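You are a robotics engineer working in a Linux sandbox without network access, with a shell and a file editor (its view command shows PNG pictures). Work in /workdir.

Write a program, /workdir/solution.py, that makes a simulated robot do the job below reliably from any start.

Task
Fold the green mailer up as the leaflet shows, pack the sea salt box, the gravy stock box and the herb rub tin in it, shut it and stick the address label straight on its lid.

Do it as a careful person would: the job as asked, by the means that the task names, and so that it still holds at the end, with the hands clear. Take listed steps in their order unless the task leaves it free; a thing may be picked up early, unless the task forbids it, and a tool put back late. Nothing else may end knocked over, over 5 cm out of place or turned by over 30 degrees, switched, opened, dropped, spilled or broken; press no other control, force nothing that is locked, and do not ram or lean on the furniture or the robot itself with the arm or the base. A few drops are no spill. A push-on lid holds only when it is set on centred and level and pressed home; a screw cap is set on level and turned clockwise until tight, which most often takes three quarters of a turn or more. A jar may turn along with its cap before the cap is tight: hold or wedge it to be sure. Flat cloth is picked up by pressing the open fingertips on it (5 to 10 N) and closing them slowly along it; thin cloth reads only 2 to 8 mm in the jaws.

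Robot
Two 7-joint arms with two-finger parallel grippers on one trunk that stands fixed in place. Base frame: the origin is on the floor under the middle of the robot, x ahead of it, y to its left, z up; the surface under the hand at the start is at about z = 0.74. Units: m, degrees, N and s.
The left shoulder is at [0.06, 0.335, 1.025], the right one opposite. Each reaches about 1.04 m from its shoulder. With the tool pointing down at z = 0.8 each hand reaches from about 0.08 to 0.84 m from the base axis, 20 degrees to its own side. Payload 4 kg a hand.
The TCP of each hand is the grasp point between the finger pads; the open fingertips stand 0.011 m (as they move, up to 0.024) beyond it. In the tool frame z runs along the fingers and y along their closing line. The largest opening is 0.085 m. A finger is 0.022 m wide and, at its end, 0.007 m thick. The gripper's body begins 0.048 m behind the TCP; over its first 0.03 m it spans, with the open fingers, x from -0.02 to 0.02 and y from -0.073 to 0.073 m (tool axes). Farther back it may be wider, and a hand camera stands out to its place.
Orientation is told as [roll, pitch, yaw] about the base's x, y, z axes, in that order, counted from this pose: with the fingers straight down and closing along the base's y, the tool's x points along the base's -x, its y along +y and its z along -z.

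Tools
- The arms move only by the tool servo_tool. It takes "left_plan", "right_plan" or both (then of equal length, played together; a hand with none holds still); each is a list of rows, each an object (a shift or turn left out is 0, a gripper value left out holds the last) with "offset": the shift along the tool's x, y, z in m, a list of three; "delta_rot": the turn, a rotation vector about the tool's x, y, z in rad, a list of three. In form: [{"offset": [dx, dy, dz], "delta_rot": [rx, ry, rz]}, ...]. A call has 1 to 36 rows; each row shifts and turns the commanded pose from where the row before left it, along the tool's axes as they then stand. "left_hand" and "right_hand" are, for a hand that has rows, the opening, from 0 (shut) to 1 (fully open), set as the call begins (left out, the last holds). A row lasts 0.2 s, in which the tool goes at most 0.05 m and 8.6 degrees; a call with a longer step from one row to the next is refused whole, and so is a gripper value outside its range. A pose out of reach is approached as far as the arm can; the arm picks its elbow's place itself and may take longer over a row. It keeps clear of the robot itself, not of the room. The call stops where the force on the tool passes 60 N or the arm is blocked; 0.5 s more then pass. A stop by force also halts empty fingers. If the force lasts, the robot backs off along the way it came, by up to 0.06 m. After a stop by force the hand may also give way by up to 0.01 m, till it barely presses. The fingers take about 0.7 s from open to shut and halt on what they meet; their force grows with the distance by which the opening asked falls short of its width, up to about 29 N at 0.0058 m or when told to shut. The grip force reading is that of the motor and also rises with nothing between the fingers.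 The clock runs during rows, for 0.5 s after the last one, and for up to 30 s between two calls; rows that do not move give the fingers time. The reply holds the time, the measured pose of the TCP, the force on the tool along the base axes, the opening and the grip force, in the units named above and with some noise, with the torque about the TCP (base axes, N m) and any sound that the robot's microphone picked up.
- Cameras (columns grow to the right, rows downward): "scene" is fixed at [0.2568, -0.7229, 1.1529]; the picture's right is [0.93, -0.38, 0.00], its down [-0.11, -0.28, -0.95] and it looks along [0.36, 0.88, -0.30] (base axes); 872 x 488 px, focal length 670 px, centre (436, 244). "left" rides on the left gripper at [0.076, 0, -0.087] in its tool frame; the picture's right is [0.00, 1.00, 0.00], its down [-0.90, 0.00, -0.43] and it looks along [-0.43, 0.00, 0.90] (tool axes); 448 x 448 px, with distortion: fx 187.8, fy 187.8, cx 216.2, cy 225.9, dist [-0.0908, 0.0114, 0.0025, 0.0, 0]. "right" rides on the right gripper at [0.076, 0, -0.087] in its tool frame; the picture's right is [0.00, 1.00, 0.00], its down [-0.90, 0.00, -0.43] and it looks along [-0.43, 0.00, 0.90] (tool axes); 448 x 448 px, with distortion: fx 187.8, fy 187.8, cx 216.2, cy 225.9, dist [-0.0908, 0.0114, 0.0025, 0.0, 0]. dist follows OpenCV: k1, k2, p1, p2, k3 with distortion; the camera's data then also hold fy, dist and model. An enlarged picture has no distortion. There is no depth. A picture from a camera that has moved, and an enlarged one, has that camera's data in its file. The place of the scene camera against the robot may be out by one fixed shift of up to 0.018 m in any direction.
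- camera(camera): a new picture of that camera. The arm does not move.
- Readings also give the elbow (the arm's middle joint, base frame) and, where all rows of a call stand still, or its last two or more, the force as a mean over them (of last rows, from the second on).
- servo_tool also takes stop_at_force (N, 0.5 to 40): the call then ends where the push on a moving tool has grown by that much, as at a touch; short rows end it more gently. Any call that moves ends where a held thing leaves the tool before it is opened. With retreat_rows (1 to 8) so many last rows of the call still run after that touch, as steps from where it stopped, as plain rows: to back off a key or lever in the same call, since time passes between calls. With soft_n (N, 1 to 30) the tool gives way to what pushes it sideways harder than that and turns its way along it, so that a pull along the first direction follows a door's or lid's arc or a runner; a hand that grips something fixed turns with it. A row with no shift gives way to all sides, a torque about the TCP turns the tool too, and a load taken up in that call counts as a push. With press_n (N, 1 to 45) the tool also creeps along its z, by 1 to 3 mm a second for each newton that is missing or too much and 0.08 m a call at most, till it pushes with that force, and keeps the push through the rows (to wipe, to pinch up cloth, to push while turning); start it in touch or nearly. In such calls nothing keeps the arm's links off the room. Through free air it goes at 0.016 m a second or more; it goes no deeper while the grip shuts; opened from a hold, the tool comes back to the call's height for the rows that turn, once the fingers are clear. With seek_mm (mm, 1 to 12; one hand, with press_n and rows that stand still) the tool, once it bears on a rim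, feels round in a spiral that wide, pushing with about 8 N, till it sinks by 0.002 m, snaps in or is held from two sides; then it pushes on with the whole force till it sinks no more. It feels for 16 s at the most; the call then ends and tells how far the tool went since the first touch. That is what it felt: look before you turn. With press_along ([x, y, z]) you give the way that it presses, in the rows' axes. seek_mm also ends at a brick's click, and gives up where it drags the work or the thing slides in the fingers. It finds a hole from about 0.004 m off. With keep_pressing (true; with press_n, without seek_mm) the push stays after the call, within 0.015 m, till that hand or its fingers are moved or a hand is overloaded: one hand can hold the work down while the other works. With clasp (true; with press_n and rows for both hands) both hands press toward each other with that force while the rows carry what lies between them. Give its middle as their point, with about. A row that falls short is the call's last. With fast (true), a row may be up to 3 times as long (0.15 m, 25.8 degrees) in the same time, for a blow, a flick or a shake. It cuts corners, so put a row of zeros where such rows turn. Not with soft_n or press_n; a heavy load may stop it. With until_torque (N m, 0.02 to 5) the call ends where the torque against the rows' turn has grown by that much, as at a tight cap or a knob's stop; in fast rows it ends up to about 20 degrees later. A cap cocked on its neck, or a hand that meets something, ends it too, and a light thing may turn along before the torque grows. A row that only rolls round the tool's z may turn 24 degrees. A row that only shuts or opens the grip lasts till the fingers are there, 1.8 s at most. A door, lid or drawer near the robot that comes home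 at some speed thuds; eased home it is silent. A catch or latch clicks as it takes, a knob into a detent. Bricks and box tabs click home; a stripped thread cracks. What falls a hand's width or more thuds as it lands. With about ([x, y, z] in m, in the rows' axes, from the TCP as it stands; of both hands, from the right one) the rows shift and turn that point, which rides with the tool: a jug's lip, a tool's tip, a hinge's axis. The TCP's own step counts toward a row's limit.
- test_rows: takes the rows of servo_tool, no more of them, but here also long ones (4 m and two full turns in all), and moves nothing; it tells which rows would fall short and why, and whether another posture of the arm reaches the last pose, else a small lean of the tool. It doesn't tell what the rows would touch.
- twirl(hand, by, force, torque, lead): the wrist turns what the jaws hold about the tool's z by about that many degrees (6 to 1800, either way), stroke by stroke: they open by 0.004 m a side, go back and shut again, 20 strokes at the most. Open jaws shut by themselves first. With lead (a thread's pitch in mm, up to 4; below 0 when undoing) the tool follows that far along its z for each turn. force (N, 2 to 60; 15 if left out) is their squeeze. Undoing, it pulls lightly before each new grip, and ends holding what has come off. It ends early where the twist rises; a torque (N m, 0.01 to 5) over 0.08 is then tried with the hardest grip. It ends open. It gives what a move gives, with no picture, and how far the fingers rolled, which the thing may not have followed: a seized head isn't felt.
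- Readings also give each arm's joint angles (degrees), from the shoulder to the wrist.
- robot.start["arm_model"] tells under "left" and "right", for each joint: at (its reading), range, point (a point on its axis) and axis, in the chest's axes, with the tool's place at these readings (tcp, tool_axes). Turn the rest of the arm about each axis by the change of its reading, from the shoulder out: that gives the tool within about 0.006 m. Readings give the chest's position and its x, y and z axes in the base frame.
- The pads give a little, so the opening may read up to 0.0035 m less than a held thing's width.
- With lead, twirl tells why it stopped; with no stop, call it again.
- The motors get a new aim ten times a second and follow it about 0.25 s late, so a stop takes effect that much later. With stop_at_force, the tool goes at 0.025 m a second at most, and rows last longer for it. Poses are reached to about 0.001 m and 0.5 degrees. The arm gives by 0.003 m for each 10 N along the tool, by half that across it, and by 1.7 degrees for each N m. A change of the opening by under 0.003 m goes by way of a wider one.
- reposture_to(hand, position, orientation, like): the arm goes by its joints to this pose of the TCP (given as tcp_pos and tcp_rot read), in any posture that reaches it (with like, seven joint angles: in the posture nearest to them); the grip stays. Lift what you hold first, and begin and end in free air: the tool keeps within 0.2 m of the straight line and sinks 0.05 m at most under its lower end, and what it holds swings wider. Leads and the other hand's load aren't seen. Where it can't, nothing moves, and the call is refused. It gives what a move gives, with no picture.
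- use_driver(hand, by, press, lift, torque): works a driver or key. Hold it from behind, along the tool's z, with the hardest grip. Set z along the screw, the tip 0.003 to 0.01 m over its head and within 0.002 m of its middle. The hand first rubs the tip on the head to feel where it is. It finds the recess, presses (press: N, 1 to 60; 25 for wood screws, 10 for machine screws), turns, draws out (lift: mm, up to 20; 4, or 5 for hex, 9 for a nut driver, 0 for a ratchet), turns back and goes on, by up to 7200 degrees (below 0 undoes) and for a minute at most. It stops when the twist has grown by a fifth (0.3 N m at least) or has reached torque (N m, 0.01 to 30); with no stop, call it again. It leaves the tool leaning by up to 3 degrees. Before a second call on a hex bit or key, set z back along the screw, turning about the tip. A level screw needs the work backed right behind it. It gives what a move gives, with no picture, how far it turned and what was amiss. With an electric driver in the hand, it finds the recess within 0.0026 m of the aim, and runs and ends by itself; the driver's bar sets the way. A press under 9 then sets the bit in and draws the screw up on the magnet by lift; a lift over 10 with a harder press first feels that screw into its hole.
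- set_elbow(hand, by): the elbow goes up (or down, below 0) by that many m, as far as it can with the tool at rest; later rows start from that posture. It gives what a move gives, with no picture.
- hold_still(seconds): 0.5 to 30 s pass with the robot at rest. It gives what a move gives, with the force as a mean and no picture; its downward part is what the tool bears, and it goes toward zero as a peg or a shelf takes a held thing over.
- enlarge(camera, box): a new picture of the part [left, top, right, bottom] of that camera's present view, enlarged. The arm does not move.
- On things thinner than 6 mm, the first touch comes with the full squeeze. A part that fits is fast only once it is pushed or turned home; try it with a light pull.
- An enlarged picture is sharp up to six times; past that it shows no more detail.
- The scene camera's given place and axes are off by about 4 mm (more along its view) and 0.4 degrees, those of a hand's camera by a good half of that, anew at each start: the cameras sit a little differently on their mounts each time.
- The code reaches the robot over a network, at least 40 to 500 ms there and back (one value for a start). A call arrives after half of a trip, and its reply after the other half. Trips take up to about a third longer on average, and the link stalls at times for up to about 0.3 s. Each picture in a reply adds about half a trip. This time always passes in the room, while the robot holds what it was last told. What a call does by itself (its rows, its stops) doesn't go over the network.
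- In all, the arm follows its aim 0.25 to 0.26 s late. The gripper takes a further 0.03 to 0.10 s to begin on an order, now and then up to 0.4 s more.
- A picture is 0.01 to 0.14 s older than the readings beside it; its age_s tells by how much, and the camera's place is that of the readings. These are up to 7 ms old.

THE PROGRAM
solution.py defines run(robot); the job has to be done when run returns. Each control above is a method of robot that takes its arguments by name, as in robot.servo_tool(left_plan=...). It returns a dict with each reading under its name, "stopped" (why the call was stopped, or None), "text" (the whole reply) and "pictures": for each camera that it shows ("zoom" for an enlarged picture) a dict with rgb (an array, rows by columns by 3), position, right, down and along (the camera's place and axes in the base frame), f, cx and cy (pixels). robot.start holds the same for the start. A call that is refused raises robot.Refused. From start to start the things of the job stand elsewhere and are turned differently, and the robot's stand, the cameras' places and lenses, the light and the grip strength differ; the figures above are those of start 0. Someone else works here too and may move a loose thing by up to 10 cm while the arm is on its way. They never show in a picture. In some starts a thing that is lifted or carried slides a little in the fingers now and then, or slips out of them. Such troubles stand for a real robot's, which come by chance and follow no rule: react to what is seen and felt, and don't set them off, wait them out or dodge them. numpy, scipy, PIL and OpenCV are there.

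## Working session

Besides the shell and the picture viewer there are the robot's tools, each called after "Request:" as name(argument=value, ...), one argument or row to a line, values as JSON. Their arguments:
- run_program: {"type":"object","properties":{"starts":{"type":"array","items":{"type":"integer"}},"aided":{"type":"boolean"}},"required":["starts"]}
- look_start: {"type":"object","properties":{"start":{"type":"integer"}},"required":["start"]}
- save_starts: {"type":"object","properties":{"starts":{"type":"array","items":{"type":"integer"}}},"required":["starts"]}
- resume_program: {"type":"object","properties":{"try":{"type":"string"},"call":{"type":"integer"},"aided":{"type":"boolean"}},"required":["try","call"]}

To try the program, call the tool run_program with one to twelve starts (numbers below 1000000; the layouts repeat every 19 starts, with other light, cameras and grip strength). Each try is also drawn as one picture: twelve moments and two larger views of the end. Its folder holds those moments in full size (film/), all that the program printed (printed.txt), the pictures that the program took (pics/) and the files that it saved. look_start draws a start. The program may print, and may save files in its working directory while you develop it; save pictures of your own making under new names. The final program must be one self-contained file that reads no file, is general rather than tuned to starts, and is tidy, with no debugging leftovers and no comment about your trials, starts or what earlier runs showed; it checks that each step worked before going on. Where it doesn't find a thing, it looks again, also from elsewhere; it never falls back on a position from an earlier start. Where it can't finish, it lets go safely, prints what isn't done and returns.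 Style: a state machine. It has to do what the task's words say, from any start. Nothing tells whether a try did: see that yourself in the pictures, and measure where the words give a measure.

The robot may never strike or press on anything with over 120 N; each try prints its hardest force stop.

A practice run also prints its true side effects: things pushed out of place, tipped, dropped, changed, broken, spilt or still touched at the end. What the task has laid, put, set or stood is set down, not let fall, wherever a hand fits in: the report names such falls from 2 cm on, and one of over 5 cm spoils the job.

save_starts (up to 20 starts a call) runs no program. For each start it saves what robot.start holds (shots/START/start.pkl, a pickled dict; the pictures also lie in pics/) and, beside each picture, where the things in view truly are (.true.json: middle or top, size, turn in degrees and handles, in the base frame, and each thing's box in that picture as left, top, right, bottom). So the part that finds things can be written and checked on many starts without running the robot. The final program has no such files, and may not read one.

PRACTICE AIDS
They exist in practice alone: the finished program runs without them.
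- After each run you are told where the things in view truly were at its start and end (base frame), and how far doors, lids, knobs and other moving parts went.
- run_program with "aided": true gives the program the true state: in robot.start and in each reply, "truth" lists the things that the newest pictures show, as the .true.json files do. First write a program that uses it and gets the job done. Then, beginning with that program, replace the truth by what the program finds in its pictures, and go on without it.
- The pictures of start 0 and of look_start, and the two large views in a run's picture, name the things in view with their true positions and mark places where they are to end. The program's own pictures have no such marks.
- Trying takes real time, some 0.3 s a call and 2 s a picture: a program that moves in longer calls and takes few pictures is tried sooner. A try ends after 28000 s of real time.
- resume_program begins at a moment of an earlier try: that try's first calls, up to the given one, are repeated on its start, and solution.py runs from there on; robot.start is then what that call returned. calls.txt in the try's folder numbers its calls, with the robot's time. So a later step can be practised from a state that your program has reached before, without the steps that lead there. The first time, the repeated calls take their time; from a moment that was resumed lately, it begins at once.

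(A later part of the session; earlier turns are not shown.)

```bash
cd /workdir; cat src/d_sight.py src/e_things.py
```

```text
# ---------------------------------------------------------------------------- seeing

CAMERAS = HANDS + ("scene",)
MOUNT_SPREAD = {"left": vec(*[0.003] * 3, *[0.005] * 3), "right": vec(*[0.003] * 3, *[0.005] * 3),
                "scene": vec(*[0.012] * 3, *[0.008] * 3)}

# `measure` is how strongly a pixel shows the colour; `least` is the share of its brightness that counts.
Colour = namedtuple("Colour", "measure least")
GREEN = Colour(lambda r, g, b: g - np.maximum(r, b), 0.13)
BLUE = Colour(lambda r, g, b: b - np.maximum(r, g), 0.13)
RED = Colour(lambda r, g, b: r - np.maximum(g, b), 0.4)
YELLOW = Colour(lambda r, g, b: np.minimum(r, g) - b - np.abs(r - g) / 2, 0.1)
WHITE = Colour(lambda r, g, b: cv2.morphologyEx(np.minimum(r, b), cv2.MORPH_CLOSE, np.ones((5, 5))) - 0.5, 0.0)


class View:
    """A picture without distortion, its colours as shares of the table's grey."""

    def __init__(self, camera, picture, mount):
        self.camera, self.mount = camera, mount
        self.given = vec(*picture["position"]), np.column_stack([picture[key] for key in ("right", "down", "along")])
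        self.lens = np.array([[picture["f"], 0, picture["cx"]], [0, picture.get("fy", picture["f"]), picture["cy"]], [0, 0, 1]])
        rgb = np.ascontiguousarray(picture["rgb"]).astype(np.float32)
        light = rgb.reshape(-1, 3)[::7]
        light = light[np.ptp(light, axis=1) < 0.25 * light.max(1)]
        rgb /= np.median(light[light[:, 1] >= np.percentile(light[:, 1], 65)], 0)
        if "dist" in picture:
            bent, self.lens = self.lens, self.lens + [[0, 0, 30], [0, 0, 30], [0, 0, 0]]
            size = rgb.shape[1] + 60, rgb.shape[0] + 60
            maps = cv2.initUndistortRectifyMap(bent, vec(*picture["dist"]), None, self.lens, size, cv2.CV_32FC1)
            rgb = cv2.remap(rgb, *maps, cv2.INTER_LINEAR)
        self.rgb = cv2.GaussianBlur(rgb, (0, 0), 0.6)
        self.brightness = self.rgb.max(2)
        self.chroma = self.brightness - self.rgb.min(2)
        self.dark = (self.brightness < 0.36) & (self.chroma < 0.05)
        self.own_hand = np.zeros_like(self.dark)
        if camera in HANDS:
            blobs = cv2.connectedComponents(self.dark.astype(np.uint8))[1]
            self.own_hand = self.dark & np.isin(blobs, blobs[-1])
        self.layers = {}

    def pose(self):
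        place, axes = self.given
        return place + axes @ self.mount[:3], axes @ Rotation.from_rotvec(self.mount[3:]).as_matrix()

    def matrix(self):
        place, axes = self.pose()
        return self.lens @ np.column_stack([axes.T, -axes.T @ place])

    def project(self, points):
        matrix = self.matrix()
        image = points @ matrix[:, :3].T + matrix[:, 3]
        return image[..., :2] / np.maximum(image[..., 2:], 0.01)

    def layer(self, colour):
        """How strongly each pixel shows a colour, and a vote: 1 for it, -1 against, 0 where hidden."""
        if colour not in self.layers:
            measure = colour.measure(*cv2.split(self.rgb))
            shown = (measure > colour.least * (self.brightness + 0.08)).astype(np.uint8)
            shown = cv2.morphologyEx(shown, cv2.MORPH_CLOSE, np.ones((3, 3)))
            hidden = self.own_hand if colour is WHITE else self.dark
            self.layers[colour] = measure, np.where(shown, 1, np.where(hidden, 0, -1)).astype(np.float32)
        return self.layers[colour]


def sample(image, pixels):
    return cv2.remap(image, pixels.astype(np.float32), None, cv2.INTER_LINEAR)


class Chart:
    """A grid over the work area, for pictures laid out on a level plane: x down the rows, y across."""

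    def __init__(self, cell, corner=(0.1, -0.8), size=(1.0, 1.7)):
        self.cell, self.corner = cell, vec(*corner)
        self.shape = tuple(np.round(vec(*size) / cell).astype(int))

    def place_of(self, index):
        return self.corner + self.cell * np.asarray(index)

    def index_of(self, place):
        return np.clip(np.round((place - self.corner) / self.cell).astype(int), 0, vec(*self.shape).astype(int) - 1)

    def lay(self, view, image, z):
        plane = np.array([[0, self.cell, self.corner[0]], [self.cell, 0, self.corner[1]], [0, 0, z], [0, 0, 1]])
        warp = view.matrix() @ plane
        rows, columns = np.indices(self.shape)
        ahead = warp[2, 0] * columns + warp[2, 1] * rows + warp[2, 2] > 0.01
        return ahead * cv2.warpPerspective(image.astype(np.float32), warp, self.shape[::-1], flags=cv2.INTER_LINEAR | cv2.WARP_INVERSE_MAP)

    def votes(self, views, colour, z):
        """The mean vote of the views that see each cell."""
        laid = np.array([self.lay(view, view.layer(colour)[1], z) for view in views])
        return laid.sum(0) / np.maximum(np.abs(laid).sum(0), 1)

    def paint(self, polygons):
        image = np.zeros(self.shape, np.uint8)
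        for polygon in polygons:
            corners = (polygon[:, :2] - self.corner)[:, ::-1] / self.cell
            cv2.fillConvexPoly(image, np.round(corners * 16).astype(np.int32), 1, shift=4)
        return image

    def distance_to(self, taken):
        return self.cell * cv2.distanceTransform((taken == 0).astype(np.uint8), cv2.DIST_L2, 5)


def rectangle(u0, u1, v0, v1):
    return [(u0, v0), (u1, v0), (u1, v1), (u0, v1)]


def covered(corners, normals, eye, rays, depth=np.inf):
    """Which rays from the eye pass through a convex face, within that multiple of their length."""
    relative = corners - eye
    sides = np.tensordot(rays, np.cross(relative, np.roll(relative, -1, 1)), (1, 2))
    reach = (relative[:, 0] * normals).sum(1) / (rays @ normals.T + 1e-12)
    return (((sides >= 0).all(2) | (sides <= 0).all(2)) & (reach > 0) & (reach < depth)).any(1)


class Shape:
    """Convex faces on hinged parts. Its state is x, y, z, yaw and the angle of each hinge."""

    def __init__(self, colour, faces, hinges=(), thickness=0.0):
        self.colour, self.hinges, self.thickness = colour, hinges, thickness
        self.parts = np.array([part for part, _ in faces])
        most = max(len(outline) for _, outline in faces)
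        self.corners = np.array([[*outline, *[outline[-1]] * (most - len(outline))] for _, outline in faces], float)
        areas = np.cross(self.corners, np.roll(self.corners, -1, 1)).sum(1)
        self.normals = areas / np.linalg.norm(areas, axis=1, keepdims=True)
        marks = []
        for face, outline in enumerate(self.corners):
            for first, second in zip(outline, np.roll(outline, -1, 0)):
                length = np.linalg.norm(second - first)
                count = int(round(length / (0.007 if thickness else 0.004)))
                marks += [(face, first + (second - first) * (k + 0.5) / count, (second - first) / length) for k in range(count)]
        self.mark_faces, self.marks, self.tangents = map(np.array, zip(*marks))
        self.outwards = np.cross(self.tangents, self.normals[self.mark_faces])
        eye = vec(0, 0, 5)
        self.cut = (thickness > 0) & ~covered(self.corners, self.normals, eye, self.marks + 0.001 * self.outwards - eye)

    def placements(self, state):
        """The turn and the shift of each face."""
        turns, shifts = [turn_z(state[3])], [state[:3]]
        for (parent, point, axis), angle in zip(self.hinges, state[4:]):
            turns.append(turns[parent] @ turn(axis, angle))
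            shifts.append(shifts[parent] + (turns[parent] - turns[-1]) @ point)
        return np.array(turns)[self.parts], np.array(shifts)[self.parts]

    def outlines(self, state):
        turns, shifts = self.placements(state)
        return self.corners @ turns.transpose(0, 2, 1) + shifts[:, None]

    def points(self, state):
        turns, shifts = self.placements(state)
        return np.einsum("nij,nj->ni", turns[self.mark_faces], self.marks) + shifts[self.mark_faces]

    def search(self, views, z, cell, yaws, chart=None, rim=None):
        """The best match of the flat shape on a level plane: its x, y and yaw, and a quality up to 1."""
        chart = chart or Chart(cell)
        votes = chart.votes(views, self.colour, z)
        half = cell * np.ceil((np.linalg.norm(self.corners[..., :2], axis=2).max() + 0.04) / cell)
        stencil, best = Chart(cell, (-half, -half), (2 * half + cell,) * 2), (None, -1)
        for yaw in yaws:
            inside = stencil.paint(self.corners @ turn_z(yaw).T)
            around = stencil.distance_to(inside) < 0.014 if rim is None else stencil.paint([rim @ turn_z(yaw).T])
            around = around * (1 - inside)
            match = cv2.filter2D(votes, -1, (inside / inside.sum() - around / around.sum()) / 2, borderType=cv2.BORDER_CONSTANT)
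            if match.max() > best[1]:
                best = vec(*chart.place_of(np.unravel_index(match.argmax(), match.shape)), yaw), match.max()
        return best

    def overlap(self, state, views):
        """The votes of the pixels that the shape covers, in a coarse drawing."""
        outlines, total = self.outlines(state), 0
        for view in views:
            votes = view.layer(self.colour)[1][::2, ::2]
            drawing = np.zeros(votes.shape, np.uint8)
            for corners in np.round(np.clip(view.project(outlines), -4000, 4000) * 8).astype(np.int32):
                cv2.fillConvexPoly(drawing, corners, 1, shift=4)
            total += votes[drawing > 0].sum()
        return total

    def fit_roughly(self, state, spread, views):
        """Move each free value in shrinking steps for as long as the overlap grows."""
        expected, state = state, state.copy()
        free = np.flatnonzero(spread)

        def worth(trial):
            return self.overlap(trial, views) - 6 * (((trial - expected)[free] / spread[free]) ** 2).sum()

        best = worth(state)
        for share in (1, 1, 0.5, 0.5, 0.25, 0.12):
            for index in free:
                for step in (share * spread[index], -share * spread[index]):
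                    while True:
                        trial = state.copy()
                        trial[index] += step
                        gain = worth(trial) - best
                        if gain <= 0:
                            break
                        state, best = trial, best + gain
        return state

    def edges_in(self, view, state, reach):
        """Match the visible outline to the picture's edges.

        Returns the marks that were matched, how far off each is in pixels, how that changes as
        the mark moves, and how many marks should have been seen.
        """
        measure, votes = view.layer(self.colour)
        turns = self.placements(state)[0]
        outlines, normals = self.outlines(state), np.einsum("fij,fj->fi", turns, self.normals)
        tangents, outwards = (np.einsum("nij,nj->ni", turns[self.mark_faces], x) for x in (self.tangents, self.outwards))
        eye, axes = view.pose()
        points = self.points(state)
        distance = np.linalg.norm(points - eye, axis=1, keepdims=True)
        rays = (points - eye) / distance
        facing = (rays * normals[self.mark_faces]).sum(1, keepdims=True)
        across = np.cross(tangents, rays)
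        across *= np.sign((across * outwards).sum(1, keepdims=True)) / (np.linalg.norm(across, axis=1, keepdims=True) + 1e-9)
        cut_shows = self.cut & ((rays * outwards).sum(1) < -0.3)
        points = points - np.sign(facing) * normals[self.mark_faces] * self.thickness / 2
        beyond = points + across * (0.0005 + 1.5 * distance / view.lens[0, 0])
        pixels = view.project(points)
        seen = (np.abs(facing[:, 0]) > 0.08) & ((points - eye) @ axes[:, 2] > 0.05)
        seen &= ((pixels > 3) & (pixels < vec(*votes.shape[::-1]) - 4)).all(1)
        seen &= ~covered(outlines, normals, eye, points - eye, 0.996) & (cut_shows | ~covered(outlines, normals, eye, beyond - eye))
        index = np.flatnonzero(seen)
        if not len(index):
            return index, np.zeros(0), np.zeros((0, 3)), 0
        points, pixels = points[index], pixels[index]
        along = view.project(points + 1e-4 * tangents[index]) - pixels
        normal = along[:, ::-1] * (1, -1) / (np.linalg.norm(along, axis=1, keepdims=True) + 1e-12)
        normal *= np.sign((normal * (view.project(beyond[index]) - pixels)).sum(1, keepdims=True))
        offsets = np.arange(-reach - 1.5, reach + 1.6, 0.5)
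        profile = sample(measure, pixels[:, None] + normal[:, None] * offsets[:, None])
        drop, offsets = profile[:, :-4] - profile[:, 4:], offsets[2:-2]
        peak = 1 + (drop * np.exp(-0.5 * (offsets / reach) ** 2))[:, 1:-1].argmax(1)
        before, here, after = (drop[np.arange(len(peak)), peak + k] for k in (-1, 0, 1))
        miss = offsets[peak] + np.clip(0.25 * (after - before) / np.maximum(2 * here - before - after, 1e-6), -0.5, 0.5)
        sides = sample(votes, pixels[:, None] + normal[:, None] * (miss[:, None, None] + vec(-2, 3)[:, None]))
        open_to_view = (np.abs(sides) > 0.3).all(1)
        matched = open_to_view & (here > 0.025) & (sides[:, 0] > 0)
        slope = np.column_stack([((view.project(points + 1e-4 * axis) - pixels) * normal).sum(1) for axis in np.eye(3)]) / 1e-4
        return index[matched], miss[matched], slope[matched], open_to_view.sum()

    def fit(self, state, spread, views, calibrate=False, reaches=(7, 5, 3.5, 2.5, 2, 2)):
        """Fit the outline to the edges in the views; with `calibrate`, the cameras' mounts too.

        Returns the state, the doubt that is left in it, and the share of the outline that was found.
        """
        expected, state = state, state.copy()
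        free = np.flatnonzero(spread)
        mounts = {view.camera: view.mount for view in views} if calibrate else {}
        scales = np.concatenate([spread[free], *[MOUNT_SPREAD[camera] for camera in mounts]])
        for reach in reaches:
            points = self.points(state)
            moves = np.array([self.points(state + 0.01 * spread * (np.arange(len(state)) == k)) - points for k in free]) / 0.01
            stiffness, pull = np.eye(len(scales)), -np.concatenate([(state - expected)[free], *mounts.values()]) / scales
            found = wanted = 0
            for view in views:
                index, miss, slope, count = self.edges_in(view, state, reach)
                rows = np.zeros((len(index), len(scales)))
                rows[:, :len(free)] = np.einsum("knj,nj->nk", moves[:, index], slope)
                if calibrate:
                    eye, axes = view.pose()
                    column = len(free) + 6 * list(mounts).index(view.camera)
                    rows[:, column:column + 6] = -np.hstack([slope @ axes, np.cross(points[index] - eye, slope) @ axes]) * MOUNT_SPREAD[view.camera]
                weighted = rows.T / (1 + (miss / (0.35 * reach)) ** 2)
                stiffness, pull = stiffness + weighted @ rows, pull + weighted @ miss
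                found, wanted = found + (np.abs(miss) < 1.2).sum(), wanted + count
            step = np.linalg.solve(stiffness, pull) * scales
            state[free] += step[:len(free)]
            for mount, change in zip(mounts.values(), step[len(free):].reshape(-1, 6)):
                mount += change
        doubt = np.zeros(len(state))
        doubt[free] = (np.sqrt(np.diag(np.linalg.inv(stiffness))) * scales)[:len(free)]
        return state, doubt, found / max(wanted, 20)


def prism(colour, outline, height):
    """A thing with upright sides."""
    top = [(*corner, height) for corner in outline]
    sides = [[(*a, 0), (*b, 0), (*b, height), (*a, height)] for a, b in zip(outline, outline[1:] + outline[:1])]
    return Shape(colour, [(0, face) for face in [top] + sides])


# ---------------------------------------------------------------------------- the things

def mailer_shape():
    """The blank's panels, each with its parent, a point of its crease and the way it lies from there."""
    side_top = HALF_LENGTH + WALL
    inner, rim = side_top + WALL_TOP, HALF_WIDTH + WALL
    end, tuck = inner + INNER_WALL, rim + LID
    ear = [(EAR_HINGE, 0.062), (EAR_HINGE + EAR, 0.062), (EAR_HINGE + EAR, 0.115), (0.123, 0.128), (EAR_HINGE, 0.128)]
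    wing = [(WING_HINGE, 0.134), (0.11, 0.142), (0.13, 0.16), (0.153, 0.185), (0.153, 0.219), (WING_HINGE, 0.241)]
    flap = [(0.083, tuck), (0.083, 0.293), (0.077, 0.307), (0.063, tuck + TUCK)]
    panels = {"front": ("floor", (0, -HALF_WIDTH), (0, -1), [rectangle(-EAR_HINGE, EAR_HINGE, -rim, -HALF_WIDTH)]),
              "back": ("floor", (0, HALF_WIDTH), (0, 1), [rectangle(-EAR_HINGE, EAR_HINGE, HALF_WIDTH, rim)]),
              "lid": ("back", (0, rim), (0, 1), [rectangle(-WING_HINGE, WING_HINGE, rim, tuck)]),
              "tuck": ("lid", (0, tuck), (0, 1), [flap + [(-u, v) for u, v in flap[::-1]]])}
    for hand, side in SIDE.items():
        inner_wall = [[(inner, -0.057), (end, -0.054), (end, 0.054), (inner, 0.057)],
                      rectangle(end, end + TAB, 0.019, 0.043), rectangle(end, end + TAB, -0.043, -0.019)]
        for name, parent, crease, outlines in (
                ("front ear", "front", EAR_HINGE, [[(u, -v) for u, v in ear]]), ("back ear", "back", EAR_HINGE, [ear]),
                ("wing", "lid", WING_HINGE, [wing]), ("wall", "floor", HALF_LENGTH, [rectangle(HALF_LENGTH, side_top, -0.061, 0.061)]),
                ("top", hand + " wall", side_top, [rectangle(side_top, inner, -0.061, 0.061)]), ("inner", hand + " top", inner, inner_wall)):
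            panels[f"{hand} {name}"] = parent, (side * crease, 0), (side, 0), [[(side * u, v) for u, v in outline] for outline in outlines]
    names = ["floor", *panels]
    outlines = [[rectangle(-HALF_LENGTH, HALF_LENGTH, -HALF_WIDTH, HALF_WIDTH)]] + [panel[3] for panel in panels.values()]
    faces = [(part, [(u, v, HINGE_W) for u, v in outline]) for part, group in enumerate(outlines) for outline in group]
    hinges = [(names.index(parent), vec(*point, HINGE_W), np.cross(vec(*way, 0), vec(0, 0, 1))) for parent, point, way, _ in panels.values()]
    return Shape(GREEN, faces, hinges, CARD), list(panels)


MAILER, CREASES = mailer_shape()
```

```bash
cd /workdir; cat src/f_fold.py
```

```text
# ---------------------------------------------------------------------------- folding

class Crease:
    """A crease of the floor: where a point of the panel beyond it is when that is folded up."""

    def __init__(self, u, v):
        self.middle = vec(u, v, HINGE_W)
        self.outward = vec(np.sign(u), np.sign(v), 0)

    def swing(self, point, angle):
        """Where a point of the flat card goes."""
        axis = np.cross(self.outward, vec(0, 0, 1))
        return self.middle + turn(axis, angle) @ (vec(*point) - self.middle)

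    def angle_of(self, point):
        """The fold at which the panel's outer face passes through a point."""
        out, up = (point - self.middle) @ self.outward, point[2] - HINGE_W
        return np.degrees(np.arctan2(up, out) + np.arcsin(HINGE_W / np.hypot(out, up)))


BACK, FRONT = Crease(0, HALF_WIDTH), Crease(0, -HALF_WIDTH)
WING_EDGE = vec(0.089, 0.240, 0), vec(0.153, 0.219, 0)


def heading(direction):
    return np.degrees(np.arctan2(direction[1], direction[0]))


class Folder:
    def __init__(self, arms):
        self.arms = arms

    def travel(self, aims, height, grips=None):
        """Up to a clear height, across, and down to each hand's aim."""
        paths = {}
        for hand, aim in aims.items():
            now = self.arms.aim(hand, aim.tip)
            top = self.box.origin[2] + height
            paths[hand] = [now._replace(point=vec(*now.point[:2], max(top, now.point[2]))),
                           aim._replace(point=vec(*aim.point[:2], max(top, aim.point[2]))), aim]
        if grips:
            self.arms.move({hand: path[:1] for hand, path in paths.items()},
                           {hand: self.arms.opening(hand) + 0.003 for hand in paths})
            paths = {hand: path[1:] for hand, path in paths.items()}
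        self.arms.move(paths, grips)
        for hand in aims:
            self.arms.settle(hand)

    def pin(self, hand, u, v, camera, lean, height, force=22, opening=0.06):
        """Hold the flat card down with the fingertips."""
        arms = self.arms
        aim = self.box.aim((u, v, CARD + 0.006), camera, lean)
        up = pose_of(aim)[1][2]
        lowest = vec(-PAD_HALF_WIDTH * np.sign(up[0].round(3)), -(opening / 2 + PAD_THICKNESS) * np.sign(up[1].round(3)), 0)
        self.travel({hand: aim._replace(tip=fingertips(opening) + lowest)}, height, {hand: opening})
        arms.shift(hand, vec(0, 0, -0.012), step=0.005)
        for _ in range(3):
            missing = force - arms.force(hand)[2]
            if missing < 3:
                return
            arms.shift(hand, vec(0, 0, -missing / 3000), step=0.005)
        raise Trouble("the card could not be held down")

    def catch_edge(self, hand, crease, first, second, tilt, height):
        """Raise a flat edge a little by friction, then dip both fingers in behind it.

        `first` and `second` are the fingers' places on the edge. Returns the hand's aim as a
        function of the fold, the squeeze on the edge, the lean and the lag of the second finger.
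        """
        span = np.linalg.norm(second - first)
        along = (second - first) / span
        normal = np.cross(vec(0, 0, 1), along)
        order = np.sign(normal @ crease.outward)
        normal *= order
        opening = span - PAD_THICKNESS
        dip = span * sin(tilt)

        def at(angle, squeeze, lean, lag, depth=dip, finger=0):
            tip = fingertips(opening, -PAD_HALF_WIDTH, order * (finger - 0.5) * span) - vec(0, 0, depth)
            point = crease.swing((first, second)[finger] - normal * squeeze, angle) - vec(0, 0, 0.0005)
            return self.box.aim(point, heading(normal) + order * np.degrees(lag / span), along[:2] * lean, tip)

        def push():
            return self.arms.force(hand) @ self.box.axes @ normal

        arms = self.arms
        low = np.degrees((dip + 0.007) / ((second - crease.middle) @ crease.outward))
        self.travel({hand: at(0, -0.008, -1, 0.004, -0.005)}, height, {hand: opening})
        for force in (5.5, 7, 8):
            squeeze = 0.004
            arms.go(hand, at(0, -0.007, -1, 0.004, 0.0017), at(0, squeeze, -1, 0.004, 0.0017),
                    *[at(0, squeeze, -1, 0.004, 0.0003)] * 4, step=0.004)
            for _ in range(4):
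                self.note(f"pushed {squeeze:.4f}")
                if push() > force - 1 or squeeze > 0.013:
                    break
                squeeze += min(0.004, (force - push()) / 1400)
                arms.go(hand, *[at(0, squeeze, -1, 0.004, 0.0003)] * 4)
            arms.go(hand, at(low, squeeze, -1, 0.004, 0), at(low, squeeze, tilt, 0.004, 0),
                    at(low + 1, squeeze, tilt, -0.004, finger=1), at(low + 1, squeeze, 0, -0.005, finger=1),
                    *[at(low + 2, squeeze, 0, 0)] * 4, step=0.008)
            self.note("handed")
            if push() > 1.5:
                return at, squeeze
            arms.go(hand, at(low + 2, -0.01, 0, 0), at(0, -0.01, -1, 0.004, -0.005), step=0.015, grip=opening)
        raise Trouble("the card's edge could not be caught")

    def lift_back(self):
        """Crease the back wall: catch the far edge of the right wing and swing it upright."""
        arms = self.arms
        near, far = WING_EDGE
        at, squeeze = self.catch_edge("right", BACK, near + 0.15 * (far - near), near + 0.6 * (far - near), 25, 0.06)

        def rising(a, squeeze):
            return at(a, squeeze, np.interp(a, [15, 45], [0, 25]), np.interp(a, [10, 20], [0, 0.003]))

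        arms.go("right", *[rising(a, np.interp(a, [25, 60], [squeeze, 0.002])) for a in sweep(12, 96, 4)], step=0.015)
        self.note("raised")
        arms.go("right", *[rising(a, -0.001) for a in sweep(96, 32, 8)], step=0.025, grip=arms.opening("right") + 0.003)

    def before_front(self, a, radius, depth, lean):
        point = FRONT.swing((0.055, -HALF_WIDTH - radius, 0), a)
        return self.box.aim(point, TO_FRONT, (15, -lean), fingertips(0, -PAD_HALF_WIDTH) - vec(0, 0, depth))

    def behind_back(self, a, u, radius, lean):
        point = BACK.swing((u, HALF_WIDTH + radius, 0), a)
        return self.box.aim(point, TO_BACK, (lean, 0), fingertips(0, -PAD_HALF_WIDTH))

    def go_round(self, hand, v, camera, grip=0.0):
        """Take a hand round its own side of the mailer, to the front or to the back."""
        box, side = self.box, SIDE[hand]
        now = self.arms.aim(hand, fingertips())
        u0, v0, w0 = box.to_local(now.point)
        out = now._replace(point=box.to_base((max(0.23, side * u0) * side, v0, max(w0, 0.11))))
        self.arms.go(hand, now._replace(point=box.to_base((u0, v0, max(w0, 0.05)))), out,
                     box.aim((side * 0.23, v, 0.11), camera), grip=grip)

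    def lift_front(self):
        """Crease the front wall, whose edge stands out over the table's."""
        arms, at = self.arms, self.before_front
        self.go_round("right", -0.12, TO_FRONT)
        self.travel({"right": at(0, WALL + 0.008, 0.012, 20)}, 0.05)
        arms.go("right", at(0, WALL - 0.004, 0.012, 20), step=0.004)
        arms.go("right", *[at(a, WALL - np.interp(a, [15, 40], [0.004, 0.001]), 0.012, 20) for a in sweep(5, 75, 5)], step=0.008)
        self.note("raised")
        arms.go("right", *[at(a, WALL + 0.002, 0.012, 20) for a in sweep(75, 22, 10)], step=0.015)

    def set_front(self):
        at = self.before_front
        self.arms.go("right", *[at(a, WALL, 0.012, np.interp(a, [40, 100], [20, 5])) for a in sweep(22, 90, 6)], step=0.015)
        self.overfold("right", FRONT, lambda a: at(a, 0.064, 0, 5), 92)
        self.arms.shift("right", self.box.axes @ vec(0, -0.07, 0.02), step=0.02)
        self.note("set")

    def set_back(self):
        arms, box = self.arms, self.box
        self.go_round("right", 0.2, TO_BACK)
        tip = fingertips(0, -PAD_HALF_WIDTH) - vec(0, 0, 0.018)

        def on_wing(a, clear=0.0):
            return box.aim(BACK.swing((0.106, 0.234 + clear, 0), a), TO_BACK - 18, (27, -6), tip)

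        arms.go("right", on_wing(22, 0.03), on_wing(25, 0.004), *[on_wing(a, -0.001) for a in sweep(30, 92, 5)], step=0.02)
        at = self.behind_back
        arms.go("right", at(97, 0.09, 0.155, 20), at(106, 0.05, 0.15, 10), at(112, 0.02, 0.11, 0), at(116, 0.02, 0.065, 0), step=0.02)
        self.overfold("right", BACK, lambda a: at(a, 0.02, 0.065, 0), 116)
        arms.shift("right", box.axes @ vec(0.02, 0.14, 0.01), step=0.02)
        self.note("set")

    def overfold(self, hand, crease, behind, start, goal=155):
        """Press a wall far past upright, so that it springs back to about upright, and let it up."""
        arms = self.arms
        asked = start
        for _ in range(8):
            reached = crease.angle_of(self.box.to_local(arms.tip(hand, behind(asked).tip)))
            if reached > goal - 1 or np.linalg.norm(arms.force(hand)) > 27:
                break
            last, asked = asked, goal if asked < goal else asked + min(goal + 2 - reached, 6)
            arms.go(hand, *[behind(a) for a in sweep(last, asked, 4)[1:]], step=0.01)
        arms.stay(hand, 10)
        self.note("dwelt", [hand])
        arms.go(hand, *[behind(a) for a in sweep(asked, 108, 8)], step=0.015)

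    def raise_walls(self):
        self.pin("left", -0.05, -0.028, TO_LEFT, (-20, 0), 0.1, opening=0.04)
        self.lift_back()
        self.pin("left", -0.05, 0.005, TO_LEFT, (-20, 0), 0.02, opening=0.04)
        self.locate()
        self.lift_front()
        self.pin("left", -0.218, 0, TO_LEFT, (-25, 0), 0.1, force=26, opening=0.075)
        self.locate()
        self.set_front()
        self.locate()
        self.set_back()

    def fold_ear(self, hand, end):
        """Push an ear in, low down, till it nearly lies on its wall; `end` is 1 at the back, -1 in front."""
        box, side = self.box, SIDE[hand]
        radius = 0.046 if end > 0 else 0.042

        def at(a, radius=radius, w=0.016):
            normal = vec(sin(a), cos(a))
            gap = HINGE_W + np.abs(normal) @ (0.0045, PAD_HALF_WIDTH)
            u, v = vec(EAR_HINGE, HALF_WIDTH + 0.002) + radius * vec(cos(a), -sin(a)) + gap * normal
            return box.aim((side * u, end * v, w), TO_FRONT, (side * 48, end * np.interp(a, [-30, 0, 90, 170], [10, 0, 0, -16])))

        start = at(-45)
        self.arms.go(hand, start._replace(point=start.point + box.axes @ vec(side * 0.06, 0, 0.07)),
                     start._replace(point=start.point + box.axes @ vec(side * 0.03, 0, 0.01)), start)
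        self.arms.go(hand, *[at(a) for a in sweep(-45, 170, 12)], step=0.012)
        self.note("pushed", [hand])
        self.arms.go(hand, *[at(a) for a in sweep(170, 80, 15)], step=0.015)
        self.arms.shift(hand, box.axes @ vec(side * 0.08, 0, 0.05))
        self.note("folded", [hand])

    def lift_side(self, hand):
        """Crease a side wall: catch its free edge and swing it up against the ears."""
        arms, side = self.arms, SIDE[hand]
        crease, end = Crease(side * HALF_LENGTH, 0), HALF_LENGTH + WALL + WALL_TOP + INNER_WALL
        at, squeeze = self.catch_edge(hand, crease, vec(side * end, 0, 0), vec(side * (end + TAB), -0.031, 0), 25, 0.06)
        arms.go(hand, *[at(a, np.interp(a, [20, 55, 100], [squeeze, 0.003, 0.006]), 0, 0) for a in sweep(12, 100, 4)], step=0.015)
        self.note("raised", [hand])

        def on_top(a, radius, lean):
            """The fingers on the inner wall, which is bent over the top crease by that angle."""
            u, w = vec(HALF_LENGTH, WALL + HINGE_W) + radius * vec(-sin(a), cos(a)) + HINGE_W * vec(cos(a), sin(a))
            return self.box.aim((side * u, -0.015, w), OUTWARD[hand], (side * lean, 0), fingertips(arms.opening(hand), -PAD_HALF_WIDTH))

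        arms.go(hand, on_top(8, 0.06, 15), *[on_top(a, np.interp(a, [20, 50], [0.05, 0.042]), 30) for a in sweep(20, 115, 12)], step=0.012)
        self.note("creased", [hand])
        arms.go(hand, on_top(80, 0.05, 30), on_top(45, 0.06, 30), on_top(0, 0.065, 30), on_top(-45, 0.09, 20), on_top(-65, 0.13, 10),
                grip=arms.opening(hand) + 0.003, step=0.025)
        self.note("released", [hand])

    def straighten_back(self, hand):
        """Nudge the back wall upright by the lid's wing, so that its ears lie level."""
        arms, box, side = self.arms, self.box, SIDE[hand]

        def at(a, u=0.115):
            return box.aim(BACK.swing((side * u, HALF_WIDTH + 0.15, 0), a), OUTWARD[hand], (side * 20, 25), fingertips(0, y=side * PAD_THICKNESS))

        arms.go(hand, box.aim((side * 0.23, 0, 0.12), OUTWARD[hand], (side * 20, 0)), at(60, 0.23), at(60), grip=0)
        arms.go(hand, *[at(a) for a in sweep(60, 95, 5)], step=0.015)
        self.note("back", [hand])
        arms.go(hand, at(70), at(65, 0.23), box.aim((side * 0.26, 0, 0.1), OUTWARD[hand]))

    def roll_side(self, hand):
        """Roll the inner wall over the ears with one finger while the other keeps the outer wall up."""
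        arms, box, side = self.arms, self.box, SIDE[hand]

        def outer(w, opening, lean=0, gap=0.001):
            tip = fingertips(opening, y=-side * opening / 2)
            return box.aim((side * (HALF_LENGTH + HINGE_W + gap), -0.004, w), TO_FRONT, (side * lean, 0), tip)

        arms.go(hand, outer(0.1, 0.055, 20, 0.15), outer(0.066, 0.055, 40, 0.1), grip=0.055)
        arms.go(hand, outer(0.062, 0.055, 40, 0.05), outer(0.06, 0.055, 40), step=0.012)
        self.note("up", [hand])
        for w, opening, lean in ((0.056, 0.055, 22), (0.05, 0.045, 10), (0.044, 0.035, 0), (0.028, 0.026, 0)):
            arms.go(hand, *[outer(w, opening, lean)] * 2, grip=opening, step=0.006)
            self.note(f"{w}", [hand])
        arms.sounds.clear()
        arms.go(hand, *[outer(0.027, 0.015, gap=0)] * 6, grip=0.0)
        self.note("squeezed", [hand])
        if not 0.007 < arms.opening(hand) < 0.021:
            raise Trouble("the inner wall did not roll in")
        for lean in (0, -9, 10, -10, 12, -12):
            arms.go(hand, *[outer(0.028, arms.opening(hand), lean, 0)] * 3)
            self.note(f"rock{lean}", [hand])
            if arms.sounds.count("click") >= 2:
                break
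        arms.stay(hand, 3, grip=0.03)
        arms.go(hand, outer(0.035, 0.03, gap=0.008), outer(0.1, 0.03, gap=0.008))
        self.note("done", [hand])

    def withdraw(self, hand):
        """Take a hand up and out to its own side of the mailer."""
        now = self.arms.aim(hand, fingertips())
        u, v, w = self.box.to_local(now.point)
        w = max(w, 0.11)
        self.arms.go(hand, now._replace(point=self.box.to_base((u, v, w))),
                     now._replace(point=self.box.to_base((SIDE[hand] * max(0.24, abs(u)), v, w))),
                     self.box.aim((SIDE[hand] * 0.24, -0.02, 0.11), TO_FRONT), grip=self.arms.opening(hand) + 0.003)

    def hold_front(self, hand):
        """Pinch the front wall, bring it upright and bear down on it."""
        arms, box = self.arms, self.box

        def at(v, w):
            return box.aim((SIDE[hand] * 0.052, v, w), OUTWARD[hand])

        arms.go(hand, box.aim((SIDE[hand] * 0.22, -0.07, 0.11), OUTWARD[hand]), at(-0.071, 0.1), grip=0.05)
        arms.settle(hand)
        arms.go(hand, at(-0.07, 0.05), at(-HALF_WIDTH, 0.047), step=0.015)
        arms.stay(hand, 3, grip=0.0)
        arms.shift(hand, vec(0, 0, -0.007), step=0.004)
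        self.note("holding")

    def fold_ears(self, hand):
        self.go_round(hand, 0.12, TO_FRONT)
        self.fold_ear(hand, 1)
        self.fold_ear(hand, -1)
```

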